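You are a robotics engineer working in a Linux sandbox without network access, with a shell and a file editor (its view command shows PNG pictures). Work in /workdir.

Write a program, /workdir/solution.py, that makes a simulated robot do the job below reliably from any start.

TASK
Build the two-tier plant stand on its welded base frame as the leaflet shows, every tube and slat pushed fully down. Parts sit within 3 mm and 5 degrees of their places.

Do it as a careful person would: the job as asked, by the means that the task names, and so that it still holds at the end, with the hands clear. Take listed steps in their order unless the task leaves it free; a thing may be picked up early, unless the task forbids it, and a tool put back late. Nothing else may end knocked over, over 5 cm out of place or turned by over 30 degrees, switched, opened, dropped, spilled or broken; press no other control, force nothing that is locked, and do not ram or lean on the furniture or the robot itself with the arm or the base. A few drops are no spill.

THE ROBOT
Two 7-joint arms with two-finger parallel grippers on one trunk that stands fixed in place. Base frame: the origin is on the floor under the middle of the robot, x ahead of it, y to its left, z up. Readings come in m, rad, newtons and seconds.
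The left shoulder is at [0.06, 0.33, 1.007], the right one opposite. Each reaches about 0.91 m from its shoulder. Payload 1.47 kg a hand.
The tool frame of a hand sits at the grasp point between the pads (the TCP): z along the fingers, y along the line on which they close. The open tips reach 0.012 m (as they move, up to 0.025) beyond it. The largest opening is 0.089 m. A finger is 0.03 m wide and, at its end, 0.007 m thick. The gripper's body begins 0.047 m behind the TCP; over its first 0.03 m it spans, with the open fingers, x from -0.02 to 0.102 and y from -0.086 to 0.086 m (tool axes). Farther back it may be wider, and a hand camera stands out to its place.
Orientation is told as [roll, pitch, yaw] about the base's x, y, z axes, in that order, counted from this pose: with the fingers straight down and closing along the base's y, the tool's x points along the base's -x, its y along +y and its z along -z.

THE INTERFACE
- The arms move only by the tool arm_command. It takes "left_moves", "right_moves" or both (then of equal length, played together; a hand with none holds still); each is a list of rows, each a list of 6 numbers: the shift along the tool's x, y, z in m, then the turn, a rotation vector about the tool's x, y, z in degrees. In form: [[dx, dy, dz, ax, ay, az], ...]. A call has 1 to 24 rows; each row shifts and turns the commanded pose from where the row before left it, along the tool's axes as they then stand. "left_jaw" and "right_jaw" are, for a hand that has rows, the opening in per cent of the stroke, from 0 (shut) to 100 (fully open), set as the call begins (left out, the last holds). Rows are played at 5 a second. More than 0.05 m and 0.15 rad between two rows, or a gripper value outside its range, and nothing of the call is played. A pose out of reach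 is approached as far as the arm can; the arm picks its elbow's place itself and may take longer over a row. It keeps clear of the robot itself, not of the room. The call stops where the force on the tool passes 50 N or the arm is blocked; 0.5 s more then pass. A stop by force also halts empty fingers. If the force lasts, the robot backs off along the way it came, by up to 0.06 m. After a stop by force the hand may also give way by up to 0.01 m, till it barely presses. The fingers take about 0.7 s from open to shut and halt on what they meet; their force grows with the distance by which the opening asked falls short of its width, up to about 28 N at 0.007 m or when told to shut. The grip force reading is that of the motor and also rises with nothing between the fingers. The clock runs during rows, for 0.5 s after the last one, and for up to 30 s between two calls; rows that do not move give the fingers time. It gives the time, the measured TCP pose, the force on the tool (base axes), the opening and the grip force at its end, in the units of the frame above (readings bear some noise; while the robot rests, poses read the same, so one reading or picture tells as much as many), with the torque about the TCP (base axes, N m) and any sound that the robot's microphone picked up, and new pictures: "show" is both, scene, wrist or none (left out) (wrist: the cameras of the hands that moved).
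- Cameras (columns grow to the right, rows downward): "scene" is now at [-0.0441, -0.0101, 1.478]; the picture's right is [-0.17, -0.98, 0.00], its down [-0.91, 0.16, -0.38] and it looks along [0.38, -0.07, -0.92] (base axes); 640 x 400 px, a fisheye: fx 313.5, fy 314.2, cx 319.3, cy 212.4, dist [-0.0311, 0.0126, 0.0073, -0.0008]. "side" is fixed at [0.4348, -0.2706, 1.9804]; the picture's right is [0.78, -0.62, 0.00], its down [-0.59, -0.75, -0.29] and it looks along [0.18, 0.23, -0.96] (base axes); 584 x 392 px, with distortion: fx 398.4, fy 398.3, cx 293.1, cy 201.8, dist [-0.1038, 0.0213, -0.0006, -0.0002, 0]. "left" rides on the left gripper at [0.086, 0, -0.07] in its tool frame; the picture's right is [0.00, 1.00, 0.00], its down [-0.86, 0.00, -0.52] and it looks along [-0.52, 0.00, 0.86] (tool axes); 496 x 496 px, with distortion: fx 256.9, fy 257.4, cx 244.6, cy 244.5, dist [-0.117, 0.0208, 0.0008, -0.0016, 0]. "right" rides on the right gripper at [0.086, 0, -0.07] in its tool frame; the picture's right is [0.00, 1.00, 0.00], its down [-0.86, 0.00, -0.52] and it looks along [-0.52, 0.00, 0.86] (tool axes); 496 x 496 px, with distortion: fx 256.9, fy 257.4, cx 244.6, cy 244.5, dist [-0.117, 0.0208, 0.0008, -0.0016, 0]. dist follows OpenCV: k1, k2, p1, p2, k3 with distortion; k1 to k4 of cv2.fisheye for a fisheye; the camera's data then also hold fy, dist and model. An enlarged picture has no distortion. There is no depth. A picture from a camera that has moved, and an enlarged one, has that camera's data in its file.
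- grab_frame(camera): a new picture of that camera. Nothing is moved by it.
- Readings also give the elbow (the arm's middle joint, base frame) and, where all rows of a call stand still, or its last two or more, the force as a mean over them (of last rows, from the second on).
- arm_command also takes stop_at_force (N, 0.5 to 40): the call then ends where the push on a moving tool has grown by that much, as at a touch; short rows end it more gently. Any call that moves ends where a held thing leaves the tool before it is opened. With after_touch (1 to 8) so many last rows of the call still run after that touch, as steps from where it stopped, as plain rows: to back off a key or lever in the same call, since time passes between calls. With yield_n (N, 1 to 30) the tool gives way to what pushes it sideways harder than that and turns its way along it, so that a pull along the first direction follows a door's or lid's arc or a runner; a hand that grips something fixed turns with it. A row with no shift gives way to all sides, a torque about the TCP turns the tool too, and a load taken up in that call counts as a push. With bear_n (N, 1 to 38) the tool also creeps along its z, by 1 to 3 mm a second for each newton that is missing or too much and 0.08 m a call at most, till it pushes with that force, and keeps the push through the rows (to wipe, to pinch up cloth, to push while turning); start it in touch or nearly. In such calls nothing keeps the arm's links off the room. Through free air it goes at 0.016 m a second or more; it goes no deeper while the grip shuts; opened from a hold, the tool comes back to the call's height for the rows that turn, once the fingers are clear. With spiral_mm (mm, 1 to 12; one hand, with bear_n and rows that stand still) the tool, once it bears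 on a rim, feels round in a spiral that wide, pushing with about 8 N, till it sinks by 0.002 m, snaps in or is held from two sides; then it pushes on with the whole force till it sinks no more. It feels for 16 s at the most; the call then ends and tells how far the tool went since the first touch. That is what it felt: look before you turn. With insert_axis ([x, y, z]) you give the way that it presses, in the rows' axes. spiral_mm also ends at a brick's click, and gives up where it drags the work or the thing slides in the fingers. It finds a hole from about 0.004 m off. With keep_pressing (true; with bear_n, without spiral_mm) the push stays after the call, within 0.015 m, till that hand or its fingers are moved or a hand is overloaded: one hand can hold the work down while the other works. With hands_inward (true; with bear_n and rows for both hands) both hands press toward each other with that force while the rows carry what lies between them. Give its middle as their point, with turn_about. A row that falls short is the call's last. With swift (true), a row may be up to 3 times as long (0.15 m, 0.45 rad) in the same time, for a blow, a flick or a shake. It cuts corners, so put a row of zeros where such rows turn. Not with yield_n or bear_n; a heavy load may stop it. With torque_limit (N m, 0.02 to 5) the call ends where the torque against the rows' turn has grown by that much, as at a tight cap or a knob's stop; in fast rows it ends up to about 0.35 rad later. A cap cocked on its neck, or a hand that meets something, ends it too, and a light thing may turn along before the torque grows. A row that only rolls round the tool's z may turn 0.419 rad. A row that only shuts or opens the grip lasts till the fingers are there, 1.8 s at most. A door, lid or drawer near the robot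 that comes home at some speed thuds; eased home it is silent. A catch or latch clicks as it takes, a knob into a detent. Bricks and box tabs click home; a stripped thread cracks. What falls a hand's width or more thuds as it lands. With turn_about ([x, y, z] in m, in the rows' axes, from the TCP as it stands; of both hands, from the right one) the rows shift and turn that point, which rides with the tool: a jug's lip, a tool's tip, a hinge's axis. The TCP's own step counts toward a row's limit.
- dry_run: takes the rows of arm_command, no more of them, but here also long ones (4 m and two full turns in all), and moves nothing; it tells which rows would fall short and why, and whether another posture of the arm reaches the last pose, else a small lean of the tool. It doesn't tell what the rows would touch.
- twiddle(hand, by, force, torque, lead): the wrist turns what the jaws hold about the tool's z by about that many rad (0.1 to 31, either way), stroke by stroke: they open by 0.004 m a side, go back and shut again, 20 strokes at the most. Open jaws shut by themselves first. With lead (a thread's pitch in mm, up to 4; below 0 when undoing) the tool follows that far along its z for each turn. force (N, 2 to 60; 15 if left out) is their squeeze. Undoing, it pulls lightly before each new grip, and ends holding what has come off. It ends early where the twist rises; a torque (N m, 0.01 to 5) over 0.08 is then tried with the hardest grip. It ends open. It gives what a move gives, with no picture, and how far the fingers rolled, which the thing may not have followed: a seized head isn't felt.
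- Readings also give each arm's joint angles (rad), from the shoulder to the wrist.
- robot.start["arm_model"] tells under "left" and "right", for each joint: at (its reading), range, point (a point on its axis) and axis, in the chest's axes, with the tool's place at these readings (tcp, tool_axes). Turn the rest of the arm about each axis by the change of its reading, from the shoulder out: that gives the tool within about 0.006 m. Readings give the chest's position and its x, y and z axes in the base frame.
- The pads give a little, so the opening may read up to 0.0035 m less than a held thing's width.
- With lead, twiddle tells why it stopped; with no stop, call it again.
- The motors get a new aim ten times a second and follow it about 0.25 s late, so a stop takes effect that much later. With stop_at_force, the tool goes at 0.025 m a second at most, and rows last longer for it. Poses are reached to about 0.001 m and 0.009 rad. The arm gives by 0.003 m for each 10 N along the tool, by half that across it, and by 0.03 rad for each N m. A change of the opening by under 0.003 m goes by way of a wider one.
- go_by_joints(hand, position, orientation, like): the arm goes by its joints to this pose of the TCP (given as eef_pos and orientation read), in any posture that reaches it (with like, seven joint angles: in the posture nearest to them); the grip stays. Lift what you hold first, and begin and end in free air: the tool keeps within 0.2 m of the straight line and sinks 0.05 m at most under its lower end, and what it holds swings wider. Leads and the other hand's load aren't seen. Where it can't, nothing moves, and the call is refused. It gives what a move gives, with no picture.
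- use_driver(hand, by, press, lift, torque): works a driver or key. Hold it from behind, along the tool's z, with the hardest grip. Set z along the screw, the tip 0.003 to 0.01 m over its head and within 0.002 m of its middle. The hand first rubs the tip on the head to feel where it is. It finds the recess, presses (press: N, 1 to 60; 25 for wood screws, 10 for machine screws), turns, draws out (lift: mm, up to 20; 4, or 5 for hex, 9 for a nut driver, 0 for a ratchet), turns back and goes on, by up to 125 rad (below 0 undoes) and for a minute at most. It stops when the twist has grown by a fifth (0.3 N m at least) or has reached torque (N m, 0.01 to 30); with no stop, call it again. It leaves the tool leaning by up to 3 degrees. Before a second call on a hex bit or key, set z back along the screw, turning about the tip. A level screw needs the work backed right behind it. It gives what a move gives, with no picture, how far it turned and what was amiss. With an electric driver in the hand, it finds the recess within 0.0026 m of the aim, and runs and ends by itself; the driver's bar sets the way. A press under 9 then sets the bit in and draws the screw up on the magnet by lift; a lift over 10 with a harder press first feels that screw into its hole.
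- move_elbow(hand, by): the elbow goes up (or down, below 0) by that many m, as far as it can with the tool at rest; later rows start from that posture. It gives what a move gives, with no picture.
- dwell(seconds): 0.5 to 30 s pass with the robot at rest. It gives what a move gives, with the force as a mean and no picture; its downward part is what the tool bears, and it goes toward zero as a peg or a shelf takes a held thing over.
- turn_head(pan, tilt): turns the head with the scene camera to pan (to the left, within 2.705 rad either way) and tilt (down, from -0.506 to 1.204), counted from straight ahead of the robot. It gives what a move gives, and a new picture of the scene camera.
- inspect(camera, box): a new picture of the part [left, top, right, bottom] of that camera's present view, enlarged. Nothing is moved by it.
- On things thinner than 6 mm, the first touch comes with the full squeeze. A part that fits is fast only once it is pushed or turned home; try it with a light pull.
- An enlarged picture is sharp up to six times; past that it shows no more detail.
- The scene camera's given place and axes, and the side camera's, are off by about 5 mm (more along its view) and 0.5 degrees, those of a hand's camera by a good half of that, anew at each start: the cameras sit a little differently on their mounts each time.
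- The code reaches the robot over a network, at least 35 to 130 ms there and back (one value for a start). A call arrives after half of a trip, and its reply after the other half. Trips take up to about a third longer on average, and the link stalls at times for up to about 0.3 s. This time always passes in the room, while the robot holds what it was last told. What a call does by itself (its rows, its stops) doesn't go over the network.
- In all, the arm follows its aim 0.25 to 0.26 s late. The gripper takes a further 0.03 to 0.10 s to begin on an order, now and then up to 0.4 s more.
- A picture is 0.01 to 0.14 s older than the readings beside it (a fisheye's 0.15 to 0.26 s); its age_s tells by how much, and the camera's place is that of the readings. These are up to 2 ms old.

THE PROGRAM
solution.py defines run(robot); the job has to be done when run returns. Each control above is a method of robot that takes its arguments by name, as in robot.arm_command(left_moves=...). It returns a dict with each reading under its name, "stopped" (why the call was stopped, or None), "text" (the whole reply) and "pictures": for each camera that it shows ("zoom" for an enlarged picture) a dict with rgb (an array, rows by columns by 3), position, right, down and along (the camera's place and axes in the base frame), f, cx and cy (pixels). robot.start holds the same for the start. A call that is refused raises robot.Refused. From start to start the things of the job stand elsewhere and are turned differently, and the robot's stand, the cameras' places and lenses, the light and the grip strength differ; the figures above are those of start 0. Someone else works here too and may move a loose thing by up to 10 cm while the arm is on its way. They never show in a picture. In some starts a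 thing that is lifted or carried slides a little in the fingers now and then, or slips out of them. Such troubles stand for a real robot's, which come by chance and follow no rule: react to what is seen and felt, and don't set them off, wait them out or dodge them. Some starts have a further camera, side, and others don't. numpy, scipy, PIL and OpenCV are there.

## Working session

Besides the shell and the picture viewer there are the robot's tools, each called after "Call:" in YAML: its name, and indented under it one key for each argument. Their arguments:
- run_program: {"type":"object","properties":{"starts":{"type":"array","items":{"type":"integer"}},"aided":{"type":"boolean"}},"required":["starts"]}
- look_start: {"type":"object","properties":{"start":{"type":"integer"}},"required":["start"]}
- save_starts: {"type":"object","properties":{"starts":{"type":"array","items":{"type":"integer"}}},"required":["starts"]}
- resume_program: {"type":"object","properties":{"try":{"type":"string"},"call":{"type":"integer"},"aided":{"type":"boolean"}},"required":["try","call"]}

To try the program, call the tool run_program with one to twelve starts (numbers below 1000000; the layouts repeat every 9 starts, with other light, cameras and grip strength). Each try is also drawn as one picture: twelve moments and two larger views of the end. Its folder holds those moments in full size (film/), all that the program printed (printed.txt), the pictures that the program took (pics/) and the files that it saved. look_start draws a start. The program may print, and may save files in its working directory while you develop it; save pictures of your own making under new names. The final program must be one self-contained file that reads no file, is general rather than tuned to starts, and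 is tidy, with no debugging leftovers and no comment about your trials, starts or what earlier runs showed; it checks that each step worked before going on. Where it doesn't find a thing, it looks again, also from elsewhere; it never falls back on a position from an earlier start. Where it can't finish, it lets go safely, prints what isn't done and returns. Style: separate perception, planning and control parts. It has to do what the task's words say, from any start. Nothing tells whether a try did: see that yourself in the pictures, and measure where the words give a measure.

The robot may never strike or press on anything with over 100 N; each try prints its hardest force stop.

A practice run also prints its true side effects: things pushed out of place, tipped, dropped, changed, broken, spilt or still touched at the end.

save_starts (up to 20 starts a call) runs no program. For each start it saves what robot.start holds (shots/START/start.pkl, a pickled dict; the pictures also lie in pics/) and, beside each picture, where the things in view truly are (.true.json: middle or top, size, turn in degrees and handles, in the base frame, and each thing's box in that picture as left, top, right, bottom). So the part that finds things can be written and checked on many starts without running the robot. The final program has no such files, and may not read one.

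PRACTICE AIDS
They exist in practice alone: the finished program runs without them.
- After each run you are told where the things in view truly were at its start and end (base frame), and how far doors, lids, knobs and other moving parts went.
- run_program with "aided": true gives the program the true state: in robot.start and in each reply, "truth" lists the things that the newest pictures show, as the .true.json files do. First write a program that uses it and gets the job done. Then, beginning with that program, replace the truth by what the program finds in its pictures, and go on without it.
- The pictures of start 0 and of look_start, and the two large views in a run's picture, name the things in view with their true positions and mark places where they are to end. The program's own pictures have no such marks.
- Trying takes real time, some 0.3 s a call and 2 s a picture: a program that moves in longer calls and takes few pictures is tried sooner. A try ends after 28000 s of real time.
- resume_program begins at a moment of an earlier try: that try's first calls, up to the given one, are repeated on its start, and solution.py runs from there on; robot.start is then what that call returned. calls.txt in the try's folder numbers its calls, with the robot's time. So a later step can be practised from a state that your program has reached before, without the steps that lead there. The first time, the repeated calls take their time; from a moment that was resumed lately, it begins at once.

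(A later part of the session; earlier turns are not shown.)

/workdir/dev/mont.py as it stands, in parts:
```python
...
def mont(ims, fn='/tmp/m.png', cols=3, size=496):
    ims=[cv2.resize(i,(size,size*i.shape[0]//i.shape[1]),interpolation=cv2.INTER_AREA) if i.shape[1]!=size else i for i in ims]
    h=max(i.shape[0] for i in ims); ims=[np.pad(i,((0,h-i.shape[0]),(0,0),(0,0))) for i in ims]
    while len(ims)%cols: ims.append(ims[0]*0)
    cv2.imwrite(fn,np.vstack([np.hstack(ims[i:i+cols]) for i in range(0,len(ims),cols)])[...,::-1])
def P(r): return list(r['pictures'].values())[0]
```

```bash
cd /workdir && ls -la . dev runs && cat dev/base.py dev/kin.py dev/cam.py
```

```text
.:
total 40
drwxr-xr-x  7 agent agent 4096 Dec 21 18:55 .
drwxr-xr-x 22 root  root  4096 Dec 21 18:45 ..
drwxr-xr-x  2 agent agent 4096 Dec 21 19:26 dev
drwxr-xr-x  2 agent agent 4096 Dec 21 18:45 pics
drwxr-xr-x 14 agent agent 4096 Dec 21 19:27 runs
drwxr-xr-x 20 agent agent 4096 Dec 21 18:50 shots
-rw-r--r--  1 agent agent 6831 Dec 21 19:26 solution.py
drwxr-xr-x  3 agent agent 4096 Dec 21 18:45 start0

dev:
total 52
drwxr-xr-x 2 agent agent 4096 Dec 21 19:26 .
drwxr-xr-x 7 agent agent 4096 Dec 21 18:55 ..
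-rw-r--r-- 1 agent agent 2694 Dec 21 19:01 base.py
-rw-r--r-- 1 agent agent 4431 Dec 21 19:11 calib0.py
-rw-r--r-- 1 agent agent  877 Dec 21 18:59 cam.py
-rw-r--r-- 1 agent agent 1939 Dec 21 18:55 kin.py
-rw-r--r-- 1 agent agent 1596 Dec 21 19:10 meas.py
-rw-r--r-- 1 agent agent  493 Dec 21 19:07 mont.py
-rw-r--r-- 1 agent agent 4522 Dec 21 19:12 t1.py
-rw-r--r-- 1 agent agent 1321 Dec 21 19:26 t2.py
-rw-r--r-- 1 agent agent 2394 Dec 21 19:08 vis0.py

runs:
total 56
drwxr-xr-x 14 agent agent 4096 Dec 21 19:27 .
drwxr-xr-x  7 agent agent 4096 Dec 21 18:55 ..
drwxr-xr-x  4 agent agent 4096 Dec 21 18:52 002_start2
drwxr-xr-x  4 agent agent 4096 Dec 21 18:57 003_start2
drwxr-xr-x  4 agent agent 4096 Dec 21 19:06 004_start2
drwxr-xr-x  4 agent agent 4096 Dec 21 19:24 005_start2
drwxr-xr-x  4 agent agent 4096 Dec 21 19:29 006_start0
drwxr-xr-x  4 agent agent 4096 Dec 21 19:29 006_start1
drwxr-xr-x  4 agent agent 4096 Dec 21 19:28 006_start3
drwxr-xr-x  4 agent agent 4096 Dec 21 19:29 006_start4
drwxr-xr-x  4 agent agent 4096 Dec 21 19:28 006_start5
drwxr-xr-x  4 agent agent 4096 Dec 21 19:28 006_start6
drwxr-xr-x  4 agent agent 4096 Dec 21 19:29 006_start7
drwxr-xr-x  4 agent agent 4096 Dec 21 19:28 006_start8
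import numpy as np, cv2, pickle, time
from scipy.spatial.transform import Rotation as Rot
R0 = np.diag([-1.0, 1.0, -1.0])
def rpy2R(o): return Rot.from_euler('xyz', o).as_matrix() @ R0
def R2rpy(R): return Rot.from_matrix(R @ R0.T).as_euler('xyz')
class Arm:
    def __init__(s, robot, hand):
        s.robot, s.hand = robot, hand
        s.update(robot.start)
    def update(s, r):
        s.r = r
        s.p = np.array(r[s.hand+'_eef_pos']); s.R = rpy2R(r[s.hand+'_orientation'])
    def rows(s, p, R, step=0.04, ang=0.13):
        rv = Rot.from_matrix(s.R.T @ R).as_rotvec()
        d = np.array(p) - s.p
        n = max(1, int(np.ceil(max(np.linalg.norm(d)/step, np.linalg.norm(rv)/ang))))
        rows = []
        for i in range(n):
            Ri = s.R @ Rot.from_rotvec(rv*i/n).as_matrix()
            rows.append([float(x) for x in np.r_[Ri.T @ d/n, np.degrees(rv/n)]])
        return rows
    def move(s, p, rpy, jaw=None, step=0.04, **kw):
        rows = s.rows(p, rpy2R(rpy), step)
        while rows:
            a = {s.hand+'_moves': rows[:24]}
            if jaw is not None: a[s.hand+'_jaw'] = jaw
            r = s.robot.arm_command(**a, **kw); rows = rows[24:]
            s.update(r)
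            if r['stopped']: break
        print(s.hand, 'to', np.round(p,4), np.round(rpy,3), '->', s.p, r[s.hand+'_orientation'], r['stopped'], r[s.hand+'_force'], r[s.hand+'_joint angles'], r[s.hand+'_elbow'], r['time'])
        return r
def goj(arm, p, R, like):
    r = arm.robot.go_by_joints(hand=arm.hand, position=[float(v) for v in p], orientation=[float(v) for v in R2rpy(R)], like=[float(v) for v in like])
    arm.update(r); print(arm.hand,'goj',np.round(p,3),'->',arm.p,r['stopped'],r[arm.hand+'_joint angles'],r['time'])
    return r
def mv(arm, p, o, **kw):
    return arm.move(p, R2rpy(tool(*o)), **kw)
def settle(arm,p,o,n=3):
    R=tool(*o)
    for i in range(n):
        e=np.linalg.norm(arm.p-p); a=np.linalg.norm(Rot.from_matrix(arm.R.T@R).as_rotvec())
        if e<0.0004 and a<0.003: break
        mv(arm,p,o)
def zoom(robot, arm, out, name, pt, half):
    pic = arm.r['pictures'][arm.hand]
    uv = np.clip(proj(pic,pt), half, 495-half)
    out[name] = robot.inspect(camera=arm.hand, box=[int(uv[0]-half),int(uv[1]-half),int(uv[0]+half),int(uv[1]+half)])
def snap(robot, arm, out, name):
    r = robot.arm_command(**{arm.hand+'_moves':[[0]*6]*2}, show='wrist'); arm.update(r); out[name]=r; return r
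def ready(robot):
    L, Rr = Arm(robot,'left'), Arm(robot,'right')
    rest=[0,0.3,0,1.9,0,0.8,0]
    for A,sg in ((L,1),(Rr,-1)):
        K=Kin(robot.start,A.hand); p=np.array([0.6,0.3*sg,1.0]); R=tool(0,30)
        q,e=K.ik(p,R,rest); goj(A,p,R,q)
    return L,Rr
import numpy as np
from scipy.spatial.transform import Rotation as Rot
def rot(a, t):
    a=np.asarray(a,float); K=np.array([[0,-a[2],a[1]],[a[2],0,-a[0]],[-a[1],a[0],0]])
    return np.eye(3)+np.sin(t)*K+(1-np.cos(t))*K@K
def tool(head, lean, roll=0.0):
    """heading, lean (deg); roll about the horizontal heading direction"""
    h,l,r=np.radians([head,lean,roll])
    z=np.array([np.sin(l),0,-np.cos(l)]); x=np.array([np.cos(l),0,np.sin(l)])
    R=np.c_[x,np.cross(z,x),z]
    return rot([0,0,1],h)@rot([1,0,0],r)@R
class Kin:
    def __init__(s, start, hand):
        m=start['arm_model'][hand]
        C=np.array(start['chest axes']).T; c=np.array(start['chest position'])
        s.q0=np.array(m['at']); s.lim=np.array(m['range'])
        s.pts=np.array(m['point'])@C.T+c; s.ax=np.array(m['axis'])@C.T; s.ax/=np.linalg.norm(s.ax,axis=1)[:,None]
        s.tcp=C@np.array(m['tcp'])+c; s.R=C@np.array(m['tool_axes']).T
    def fk(s,q):
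        R=np.eye(3); t=np.zeros(3); P=[];A=[]
        for i in range(7):
            P.append(R@s.pts[i]+t); A.append(R@s.ax[i])
            Ri=rot(s.ax[i],q[i]-s.q0[i]); t=t+R@(s.pts[i]-Ri@s.pts[i]); R=R@Ri
        return R@s.tcp+t, R@s.R, np.array(P), np.array(A)
    def ik(s,p,R,q,rest=None,it=150):
        q=np.array(q,float); rest=q.copy() if rest is None else np.array(rest)
        for k in range(it):
            pp,RR,P,A=s.fk(q)
            e=np.r_[p-pp,0.2*Rot.from_matrix(R@RR.T).as_rotvec()]
            J=np.r_[np.cross(A,pp-P).T,0.2*A.T]
            Ji=J.T@np.linalg.inv(J@J.T+1e-4*np.eye(6))
            dq=Ji@e+(np.eye(7)-Ji@J)@(rest-q)*(0.1 if k<it-30 else 0)
            q=np.clip(q+dq*min(1,0.3/max(np.abs(dq).max(),1e-9)),s.lim[:,0]+.03,s.lim[:,1]-.03)
        return q,np.linalg.norm(e)
def span(hand,p,R):
    S=np.array([0.06,0.33 if hand=='left' else -0.33,1.007])
    d=np.array(p)-0.247*R[:,2]-S; a=d@R[:,2]; b=np.linalg.norm(d-a*R[:,2])
    return np.hypot(a,b-0.076)
import numpy as np, cv2
def proj(pic, P):
    P=np.asarray(P,float); d=P-pic['position']
    X,Y,Z=d@pic['right'],d@pic['down'],d@pic['along']
    Z=np.where(Z<1e-3,1e-3,Z); x,y=X/Z,Y/Z
    m=pic.get('model'); 
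    if m=='fisheye':
        r=np.hypot(x,y)+1e-12; t=np.arctan(r); k=pic['dist']; td=t*(1+k[0]*t**2+k[1]*t**4+k[2]*t**6+k[3]*t**8); x,y=x*td/r,y*td/r
    elif m=='radial':
        k1,k2,p1,p2,k3=pic['dist']; r2=x*x+y*y; g=1+k1*r2+k2*r2*r2+k3*r2**3
        x,y=x*g+2*p1*x*y+p2*(r2+2*x*x), y*g+p1*(r2+2*y*y)+2*p2*x*y
    return np.stack([pic['f']*x+pic['cx'],pic.get('fy',pic['f'])*y+pic['cy']],-1)
def ortho(pic,z,x0=0.4,x1=1.3,y0=-0.8,y1=0.8,res=0.0025):
    X,Y=np.meshgrid(np.arange(x1,x0,-res),np.arange(y1,y0,-res),indexing='ij')
    uv=proj(pic,np.stack([X,Y,X*0+z],-1)).astype(np.float32)
    return cv2.remap(pic['rgb'],uv[...,0],uv[...,1],cv2.INTER_LINEAR)
```

```bash
cd /workdir && cat dev/t1.py dev/t2.py dev/mont.py
```

```text
REST=[0,0.6,0,1.6,0,0.6,0]
def Rz(a): return rot([0,0,1],np.radians(a))
def run(robot):
    out = {}
    try: go(robot,out)
    finally: pickle.dump(out, open('explore.pkl','wb'))
def go(robot,out):
    L,Rr=ready(robot)
    KK={h:Kin(robot.start,h) for h in('left','right')}
    def jump(A,p,o):
        R=tool(*o); q,e=KK[A.hand].ik(np.array(p),R,REST); goj(A,p,R,q)
    def truth(name,near):
        r=robot.grab_frame(camera='side')
        c=[t for t in r['truth'] if name in t['name']]
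        t=min(c,key=lambda t:np.linalg.norm(np.array(t['centre'])-near)); print('TRUTH',t['name'],t['centre'],t['yaw'],t['tilt']); return t
    T=robot.start['truth']
    jump(L,[0.675,0.0,0.85],(-90,30)); mv(L,[0.675,0.0,0.81],(-90,30),jaw=45); mv(L,[0.675,0.0,0.772],(-90,30),stop_at_force=5)
    mv(L,L.p,(-90,30),jaw=0); mv(L,[0.572,0.0,0.772],(-90,30),step=0.008); mv(L,L.p,(-90,30),jaw=45); mv(L,[0.58,0,0.88],(-90,30))
    mv(L,[0.6,0.3,0.95],(-45,30))
    def frame():
        t=truth('frame',[0.65,0,0.76]); return np.array(t['centre'][:2]+[0.74]), t['yaw']+90
    def carry_place(A,name,p,o,depth,force=12):
        p=np.array(p)
        mv(A,p+[0,0,depth+0.03],o,step=0.03); mv(A,p+[0,0,depth+0.006],o); settle(A,p+[0,0,depth+0.006],o); snap(robot,A,out,name+'_hover')
        r=mv(A,p-[0,0,0.006],o,stop_at_force=force,step=0.003); print('PLACE',name,np.round((A.p-p)*1000,1),r[A.hand+'_force'],r['stopped'],[l for l in r['text'].split('\n') if 'sound' in l or 'heard' in l or 'click' in l])
        if A.p[2]-p[2]>0.002:
            r=robot.arm_command(**{A.hand+'_moves':[[0]*6]*3},bear_n=20,spiral_mm=5,insert_axis=[float(v) for v in A.R.T@[0,0,-1]]); A.update(r); print('SPIRAL',np.round((A.p-p)*1000,1),r['text'])
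        snap(robot,A,out,name+'_in')
        mv(A,A.p,o,jaw=44 if 'slat' in name else 36); mv(A,A.p+[0,0,0.07],o); snap(robot,A,out,name+'_after')
    def pick(A,name,g,o,jaw,lift,high):
        jump(A,g+[0,0,high],o); mv(A,g+[0,0,0.045],o,jaw=jaw); settle(A,g+[0,0,0.045],o); snap(robot,A,out,name+'_pre')
        mv(A,g,o,stop_at_force=5); off=A.p-g
        mv(A,A.p,o,jaw=0); r=mv(A,A.p+[0,0,0.02],o,step=0.005); print('GRIP',name,np.round(off*1000,1),r[A.hand+'_grip_width'],r[A.hand+'_force']); mv(A,[g[0],g[1],lift],o,step=0.03)
        return off
    slats=sorted([t for t in T if 'slat' in t['name']],key=lambda t:t['centre'][1])
    def slat(A,t,dx,z,name,lean):
        sg=1 if A is L else -1
        l=np.radians(lean); h=0.025*np.cos(l)+0.015*np.sin(l)+0.002
        c=np.array(t['centre'][:2]+[0.74]); g=c+Rz(t['yaw'])@[-0.005,0,h]
        F,fy=frame()
        off=pick(A,name,g,(t['yaw'],lean),45,z+0.1,0.15 if z<0.8 else 0.22)
        off=Rz(-t['yaw'])@off; off[1]=0
        p=np.r_[F[:2],z]+Rz(fy)@[dx,0,0]+Rz(fy-90*sg)@(np.array([-0.005,0,h])+off)
        mv(A,[p[0],p[1]+0.05*sg,z+0.1],(fy-90*sg,lean),step=0.03)
        carry_place(A,name,p,(fy-90*sg,lean),0.012)
        mv(A,[0.6,0.25*sg,1.0],(-45*sg,30)); truth('slat',p)
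    for t,dx in zip(slats[2:5],(0.046,0,-0.046)): slat(L,t,dx,0.764,'slat%d'%(dx*1000),30)
    jump(L,[0.55,0.35,1.0],(0,30))
    tubes=sorted([t for t in T if 'upright' in t['name']],key=lambda t:t['centre'][0])
    for i,(t,(a,b)) in enumerate(zip(tubes,((1,1),(1,-1),(-1,1),(-1,-1)))):
        lean=40 if (a,b)==(1,1) else 30; hd=t['yaw']+90; F,fy=frame()
        rel=np.array([0,0,0.098])-0.012*tool(0,lean)[:,2]
        g=np.array(t['centre'][:2]+[0.748])+Rz(hd)@rel
        off=pick(Rr,'tube%d'%i,g,(hd,lean),40,1.02,0.12); off=Rz(-hd)@off; off[1]=0
        p=F+Rz(fy)@(np.array([a*0.08,b*0.1,0.024])+rel+off)
        mv(Rr,[p[0],p[1],1.02],(fy,lean),step=0.03)
        carry_place(Rr,'tube%d'%i,p,(fy,lean),0.024)
        mv(Rr,[0.55,-0.3,1.0],(0,30)); truth('upright',p)
    rails=sorted([t for t in T if 'rail' in t['name']],key=lambda t:-t['centre'][1])
    for i,(t,b) in enumerate(zip(rails,(1,-1))):
        lean=30; hd=t['yaw']+90; F,fy=frame(); rel=np.array([-0.005,0,0.024])
        g=np.array(t['centre'][:2]+[0.772])+Rz(hd)@rel
        off=pick(Rr,'rail%d'%i,g,(hd,lean),40,0.98,0.15); off=Rz(-hd)@off; off[1]=0
        p=F+Rz(fy)@(np.array([0,b*0.1,0.144])+rel+off)
        mv(Rr,[p[0],p[1],0.98],(fy,lean),step=0.03)
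        carry_place(Rr,'rail%d'%i,p,(fy,lean),0.024)
        mv(Rr,[0.55,-0.3,1.0],(0,30)); truth('rail',p)
    slat(L,slats[5],0.069,0.904,'slatT0',38); slat(L,slats[6],0.023,0.904,'slatT1',30); jump(L,[0.55,0.35,1.0],(0,30))
    slat(Rr,slats[1],-0.023,0.904,'slatT2',30); slat(Rr,slats[0],-0.069,0.904,'slatT3',30)
REST=[0,0.6,0,1.6,0,0.6,0]
def run(robot):
    out = {'start':robot.start}
    try: go(robot,out)
    finally: pickle.dump(out, open('explore.pkl','wb'))
def go(robot,out):
    L,Rr=Arm(robot,'left'),Arm(robot,'right')
    KK={h:Kin(robot.start,h) for h in('left','right')}
    def jump(A,p,o):
        R=tool(*o); q,e=KK[A.hand].ik(np.array(p),R,REST); goj(A,p,R,q)
    for A,s in((Rr,-1),(L,1)): jump(A,[0.56,0.33*s,1.05],(0,35))
    for A,s in((L,1),(Rr,-1)):
        for i,(p,o) in enumerate([((0.56,0.33*s,1.03),(0,35)),((0.70,0.38*s,1.0),(0,25)),((0.60,0.12*s,1.02),(0,35)),((0.70,0,0.91),(0,22)),((0.69,0.07*s,0.91),(-90*s,30)),((0.66,0.02*s,0.92),(-20*s,55))]):
            mv(A,p,o,jaw=0); snap(robot,A,out,A.hand[0]+str(i))
        mv(A,[0.6,0.1*s,1.02],(0,35)); mv(A,[0.56,0.33*s,1.05],(0,35))
    if len([t for t in robot.start['truth'] if t['name']=='wooden slat' and abs(t['centre'][0]-0.855)<0.002]):
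        mv(L,[0.85,0.35,0.95],(0,40))
        for j in (0,22,34,45,60,100): mv(L,L.p,(0,40),jaw=j); snap(robot,L,out,'jaw%d'%j)
        mv(L,[0.62,0.1,1.1],(-45,20)); mv(L,[0.62,0.1,1.1],(-90,0))
        mv(Rr,[0.62,-0.12,1.1],(90,60))
        for j in (22,45,100):
            mv(L,L.p,(-90,0),jaw=j); snap(robot,Rr,out,'gfront%d'%j)
        mv(L,[0.62,0.1,1.1],(0,0),jaw=45); snap(robot,Rr,out,'gside')
import numpy as np, cv2
def mont(ims, fn='/tmp/m.png', cols=3, size=496):
    ims=[cv2.resize(i,(size,size*i.shape[0]//i.shape[1]),interpolation=cv2.INTER_AREA) if i.shape[1]!=size else i for i in ims]
    h=max(i.shape[0] for i in ims); ims=[np.pad(i,((0,h-i.shape[0]),(0,0),(0,0))) for i in ims]
    while len(ims)%cols: ims.append(ims[0]*0)
    cv2.imwrite(fn,np.vstack([np.hstack(ims[i:i+cols]) for i in range(0,len(ims),cols)])[...,::-1])
def P(r): return list(r['pictures'].values())[0]
```

```bash
cd /workdir && cat dev/vis0.py dev/calib0.py
```

```text
import numpy as np, cv2
from scipy.spatial.transform import Rotation as Rot
from scipy.ndimage import map_coordinates
def rv(v): return Rot.from_rotvec(v).as_matrix()
class View:
    def __init__(s,pic,mount=np.zeros(6),mask=None):
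        s.pic=pic; s.rgb=pic['rgb'].astype(np.float32)
        R=np.c_[pic['right'],pic['down'],pic['along']]; u,_,vt=np.linalg.svd(R); s.R0=u@vt; s.p0=np.array(pic['position'],float)
        s.set(mount)
        s.ch={'dark':-s.rgb.mean(2),'wood':s.rgb[...,0]-s.rgb[...,2],'light':s.rgb.mean(2)}
        s.mask=mask
    def set(s,m): s.R=s.R0@rv(m[3:]); s.p=s.p0+s.R0@m[:3]
    def project(s,P):
        c=(np.asarray(P)-s.p)@s.R; z=np.maximum(c[...,2],1e-3); x,y=c[...,0]/z,c[...,1]/z; pic=s.pic
        if 'dist' in pic:
            k1,k2,p1,p2,k3=pic['dist']; r2=x*x+y*y; g=1+k1*r2+k2*r2*r2+k3*r2**3
            x,y=x*g+2*p1*x*y+p2*(r2+2*x*x), y*g+p1*(r2+2*y*y)+2*p2*x*y
        return np.stack([pic['f']*x+pic['cx'],pic.get('fy',pic['f'])*y+pic['cy']],-1)
    def ray(s,uv):
        pic=s.pic; K=np.array([[pic['f'],0,pic['cx']],[0,pic.get('fy',pic['f']),pic['cy']],[0,0,1]])
        n=cv2.undistortPointsIter(np.asarray(uv,float).reshape(-1,1,2),K,np.array(pic.get('dist',np.zeros(5)),float),None,None,(3,20,1e-9)).reshape(-1,2)
        return np.c_[n,np.ones(len(n))]@s.R.T
    def onz(s,uv,z):
        d=s.ray(uv); return s.p+d*((z-s.p[2])/d[:,2])[:,None]
def hits(o,d,boxes):
    # o (3), d (n,3), boxes (m,6) centre, half -> (n,m) entry parameter
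    d=np.where(np.abs(d)<1e-9,1e-9,d)[:,None]
    a=(boxes[:,:3]-boxes[:,3:6]-o)/d; b=(boxes[:,:3]+boxes[:,3:6]-o)/d
    t0=np.minimum(a,b).max(2); t1=np.maximum(a,b).min(2)
    return np.where((t0<t1)&(t0>0),t0,np.inf)
def silhouette(box,r,eye,step=0.004):
    c,h=box[:3],box[3:6]; P=[];N=[]
    for a in range(3):
        b,e=(a+1)%3,(a+2)%3
        for sb in(-1,1):
            for se in(-1,1):
                if (sb*(eye[b]-c[b])>h[b]-r)==(se*(eye[e]-c[e])>h[e]-r): continue
                n=max(1,int((2*h[a]-0.004)/step)); p=np.tile(c,(n,1))
                p[:,a]+=((np.arange(n)+.5)/n*2-1)*(h[a]-0.002); p[:,b]+=sb*(h[b]-r); p[:,e]+=se*(h[e]-r)
                v=np.cross(np.eye(3)[a],p[0]-eye); v/=np.linalg.norm(v)
                if v[b]*sb+v[e]*se<0: v=-v
                P.append(np.c_[p+r*v,np.tile(v,(n,1)),np.tile(np.eye(3)[a],(n,1))])
    return np.vstack(P) if P else np.zeros((0,9))
import sys; sys.path.insert(0,'dev')
from vis0 import *; from mont import *
import pickle
from scipy.optimize import least_squares
np.set_printoptions(precision=3,suppress=True,linewidth=150)
d=pickle.load(open('runs/004_start2/explore.pkl','rb'))
mask=np.ones((496,496),np.uint8)
cv2.fillPoly(mask,[np.array([[0,496],[0,440],[70,400],[165,385],[203,340],[208,295],[225,268],[262,268],[280,295],[286,340],[325,385],[420,400],[496,440],[496,496]])],0)
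mask[:6]=0;mask[:,:6]=0;mask[:,-6:]=0
def boxes(g):
    w,hh,lx,ly=g[:4]
    return np.array([[0,s*ly,0.014,lx+w,w,hh] for s in(-1,1)]+[[s*lx,0,0.014,w,ly-w,hh] for s in(-1,1)])
occ=np.array([[a*.08,b*.1,.036,.009,.009,.013] for a in(-1,1) for b in(-1,1)]+[[a*.044,b*.1,.031,.005,.005,.007] for a in(-1,0,1) for b in(-1,1)])
views=[(h,View(P(d[h+str(i)]))) for h in 'lr' for i in range(6)]
x=np.r_[np.zeros(12),0.755,0,0.74,0, 0.01,0.01,0.08,0.1,0.0015]
def pose(x): return rv([0,0,x[15]]),x[12:15]
for it,rng in enumerate([12,8,4,3,3]):
    R,p=pose(x); B=boxes(x[16:]); obs=[]
    for h,v in views:
        v.set(x[:6] if h=='l' else x[6:12]); eye=R.T@(v.p-p)
        S=np.vstack([silhouette(b,x[20],eye) for b in B]); dist=np.linalg.norm(S[:,:3]-eye,axis=1)[:,None]
        allb=np.r_[B,occ]; ok=np.isinf(hits(eye,S[:,:3]+S[:,3:6]*dist*3/257-eye,allb).min(1))&np.isinf(hits(eye,S[:,:3]+S[:,3:6]*0.0012-eye,allb).min(1))&np.isinf(hits(eye,S[:,:3]-S[:,3:6]*dist*2/257-eye,occ).min(1))
        W=S[:,:3]@R.T+p; uv=v.project(W); t=v.project(W+S[:,6:9]@R.T*1e-3)-uv; t/=np.linalg.norm(t,axis=1)[:,None]; n=t[:,::-1]*[1,-1]
        n*=np.sign(((v.project(W+S[:,3:6]@R.T*1e-3)-uv)*n).sum(1))[:,None]
        ok&=(map_coordinates(mask,uv.T[::-1],order=0)>0)&(S[:,2]>0.018)
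        o=np.arange(-rng-1,rng+1.01,0.5)
        pr=np.mean([map_coordinates(v.ch['dark'],(uv[:,None]+n[:,None]*o[:,None]+t[:,None]*k).transpose(2,0,1)[::-1],order=1) for k in(-1.5,-.5,.5,1.5)],0)
        g=pr[:,:-2]-pr[:,2:]; k=g[:,1:-1].argmax(1)+1; i=np.arange(len(k)); a,b,c=g[i,k-1],g[i,k],g[i,k+1]
        off=o[k+1]+0.5*np.clip(0.5*(a-c)/np.minimum(a-2*b+c,-1e-6),-1,1); ok&=b>6
        obs.append((ok,uv+n*off[:,None],n,eye,S))
    def res(x,split=False):
        R,p=pose(x); B=boxes(x[16:]); out=[]
        for (h,v),(ok,m,n,eye,S0) in zip(views,obs):
            v.set(x[:6] if h=='l' else x[6:12])
            S=np.vstack([silhouette(b,x[20],eye) for b in B]) if free else S0
            if len(S)!=len(S0): S=S0
            out.append(((v.project(S[:,:3]@R.T+p)-m)*n).sum(1)[ok])
        return out if split else np.concatenate(out)
    free=it>=3 and len(sys.argv)>1
    idx=np.arange(21 if free else 16)
    def f(y): z=x.copy(); z[idx]=y; return res(z)
    r=least_squares(f,x[idx],loss='cauchy',f_scale=rng/10,x_scale=1e-3,max_nfev=20); x[idx]=r.x
    print(it,x*1000,[round(float(np.median(np.abs(e))),2) for e in res(x,True)],len(r.fun), np.median(r.fun))
np.save('/tmp/x.npy',x)
R,p=pose(x)
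ims=[]
for (h,v),(ok,m,n,eye,S) in zip(views,obs):
    m0=(x[:6] if h=='l' else x[6:12]).copy()
    def f(y): v.set(y); return ((v.project(S[:,:3]@R.T+p)-m)*n).sum(1)[ok]
    r=least_squares(f,m0,loss='cauchy',f_scale=0.3,x_scale=1e-3); print(h,r.x*1000,np.median(np.abs(r.fun)).round(2),np.median(r.fun).round(2))
    v.set(m0); im=cv2.resize(v.pic['rgb'],None,fx=2,fy=2,interpolation=cv2.INTER_CUBIC); uv=v.project(S[:,:3]@R.T+p)[ok]; e=-f(m0)
    for a,nn,ee in zip(uv,n[ok],e): cv2.line(im,tuple(int(t) for t in a*2+.5),tuple(int(t) for t in (a+nn*ee*8)*2+.5),(255,0,0) if ee>0 else (0,255,0))
    ims.append(im[50:800,120:870])
mont([ims[i] for i in (0,1,3,6,7,9)],size=600)
print('against truth')
p=np.array([0.755,0,0.74]); R=np.eye(3)
for hand in 'lr':
    sel=[(v,o) for (h,v),o in zip(views,obs) if h==hand]
    def f(y):
        out=[y[:3]/0.003,y[3:6]/0.005]
        for i,(v,(ok,m,n,eye,S)) in enumerate(sel):
            e=y[6+6*i:12+6*i]; v.set(y[:6]); C=np.array([0,0,0.024])
            r=((v.project((S[:,:3]-C)@rv(e[3:]).T+C+p+e[:3])-m)*n).sum(1)[ok]
            out+=[np.sign(r)*np.sqrt(np.log1p((r/0.2)**2))*0.7,e[:3]/0.0005,e[3:]/0.002]
        return np.concatenate(out)
    y0=np.zeros(42); y0[:6]=[.001,0,-.004,.005,-.004,0] if hand=='l' else [0,.001,.0035,-.003,-.004,-.005]
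    r=least_squares(f,y0,x_scale=1e-3); print(r.x.reshape(-1,6)*1000)
for k in 'l0 l1 l2 l3 r0 r1'.split(): print(k,P(d[k])['age_s'],d[k]['left_eef_pos'],d[k]['left_orientation'],P(d[k])['position'])
```

```bash
cd /workdir && cat > /tmp/a.py <<'E'
import sys; sys.path.insert(0,'dev')
from mont import *; import pickle
d=pickle.load(open('runs/006_start0/explore.pkl','rb'))
print(d.keys())
mont([P(d[h+str(i)])['rgb'] for h in 'lr' for i in range(6)],'/tmp/m.png',cols=4,size=400)
mont([P(d[k])['rgb'] for k in 'jaw0 jaw22 jaw34 jaw45 jaw60 jaw100 gfront22 gfront45 gfront100 gside'.split()],'/tmp/m2.png',cols=4,size=400)
for t in d['start']['truth']: print(t)
E
python /tmp/a.py
```

```text
dict_keys(['start', 'l0', 'l1', 'l2', 'l3', 'l4', 'l5', 'r0', 'r1', 'r2', 'r3', 'r4', 'r5', 'jaw0', 'jaw22', 'jaw34', 'jaw45', 'jaw60', 'jaw100', 'gfront22', 'gfront45', 'gfront100', 'gside'])
{'name': 'upright tube', 'centre': [0.569, -0.203, 0.808], 'size': [0.02, 0.02, 0.12], 'yaw': -89.0, 'tilt': 0, 'foot_top_z': [0.748, 0.868]}
{'name': 'upright tube', 'centre': [0.57, -0.267, 0.808], 'size': [0.02, 0.02, 0.12], 'yaw': -89.0, 'tilt': 0, 'foot_top_z': [0.748, 0.868]}
{'name': 'upright tube', 'centre': [0.621, -0.202, 0.808], 'size': [0.02, 0.02, 0.12], 'yaw': -89.0, 'tilt': 0, 'foot_top_z': [0.748, 0.868]}
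{'name': 'upright tube', 'centre': [0.622, -0.266, 0.808], 'size': [0.02, 0.02, 0.12], 'yaw': -89.0, 'tilt': 0, 'foot_top_z': [0.748, 0.868]}
{'name': 'top rail', 'centre': [0.737, -0.201, 0.776], 'size': [0.02, 0.18, 0.056], 'yaw': -89.0, 'tilt': 0, 'foot_top_z': [0.748, 0.804]}
{'name': 'top rail', 'centre': [0.738, -0.265, 0.776], 'size': [0.02, 0.18, 0.056], 'yaw': -89.0, 'tilt': 0, 'foot_top_z': [0.748, 0.804]}
{'name': 'wooden slat', 'centre': [0.677, 0.187, 0.747], 'size': [0.226, 0.03, 0.015], 'yaw': 2.0, 'tilt': 0, 'foot_top_z': [0.74, 0.755]}
{'name': 'wooden slat', 'centre': [0.75, 0.253, 0.747], 'size': [0.226, 0.03, 0.015], 'yaw': -7.0, 'tilt': 0, 'foot_top_z': [0.74, 0.755]}
{'name': 'wooden slat', 'centre': [0.74, 0.324, 0.747], 'size': [0.226, 0.03, 0.015], 'yaw': 2.0, 'tilt': 0, 'foot_top_z': [0.74, 0.755]}
{'name': 'wooden slat', 'centre': [0.732, 0.39, 0.747], 'size': [0.226, 0.03, 0.015], 'yaw': 0.0, 'tilt': 0, 'foot_top_z': [0.74, 0.755]}
{'name': 'wooden slat', 'centre': [0.855, 0.456, 0.747], 'size': [0.226, 0.03, 0.015], 'yaw': -7.0, 'tilt': 0, 'foot_top_z': [0.74, 0.755]}
{'name': 'wooden slat', 'centre': [0.729, -0.338, 0.747], 'size': [0.226, 0.03, 0.015], 'yaw': -2.0, 'tilt': 0, 'foot_top_z': [0.74, 0.755]}
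{'name': 'wooden slat', 'centre': [0.738, -0.426, 0.747], 'size': [0.226, 0.03, 0.015], 'yaw': -8.0, 'tilt': 0, 'foot_top_z': [0.74, 0.755]}
{'name': 'workshop door', 'centre': [-0.001, -0.727, 1.023], 'handles': [[-0.36, -0.79, 1.05]], 'moves': 'turns', 'axis': [0.0, 0.0, 1.0], 'pivot': [0.436, -0.745, 0.0], 'now': 0.0, 'shut_open': [0.0, 95.0]}
{'name': 'welded base frame', 'centre': [0.755, 0.0, 0.764], 'size': [0.22, 0.18, 0.048], 'yaw': -90.0, 'tilt': 0, 'foot_top_z': [0.74, 0.788]}
```

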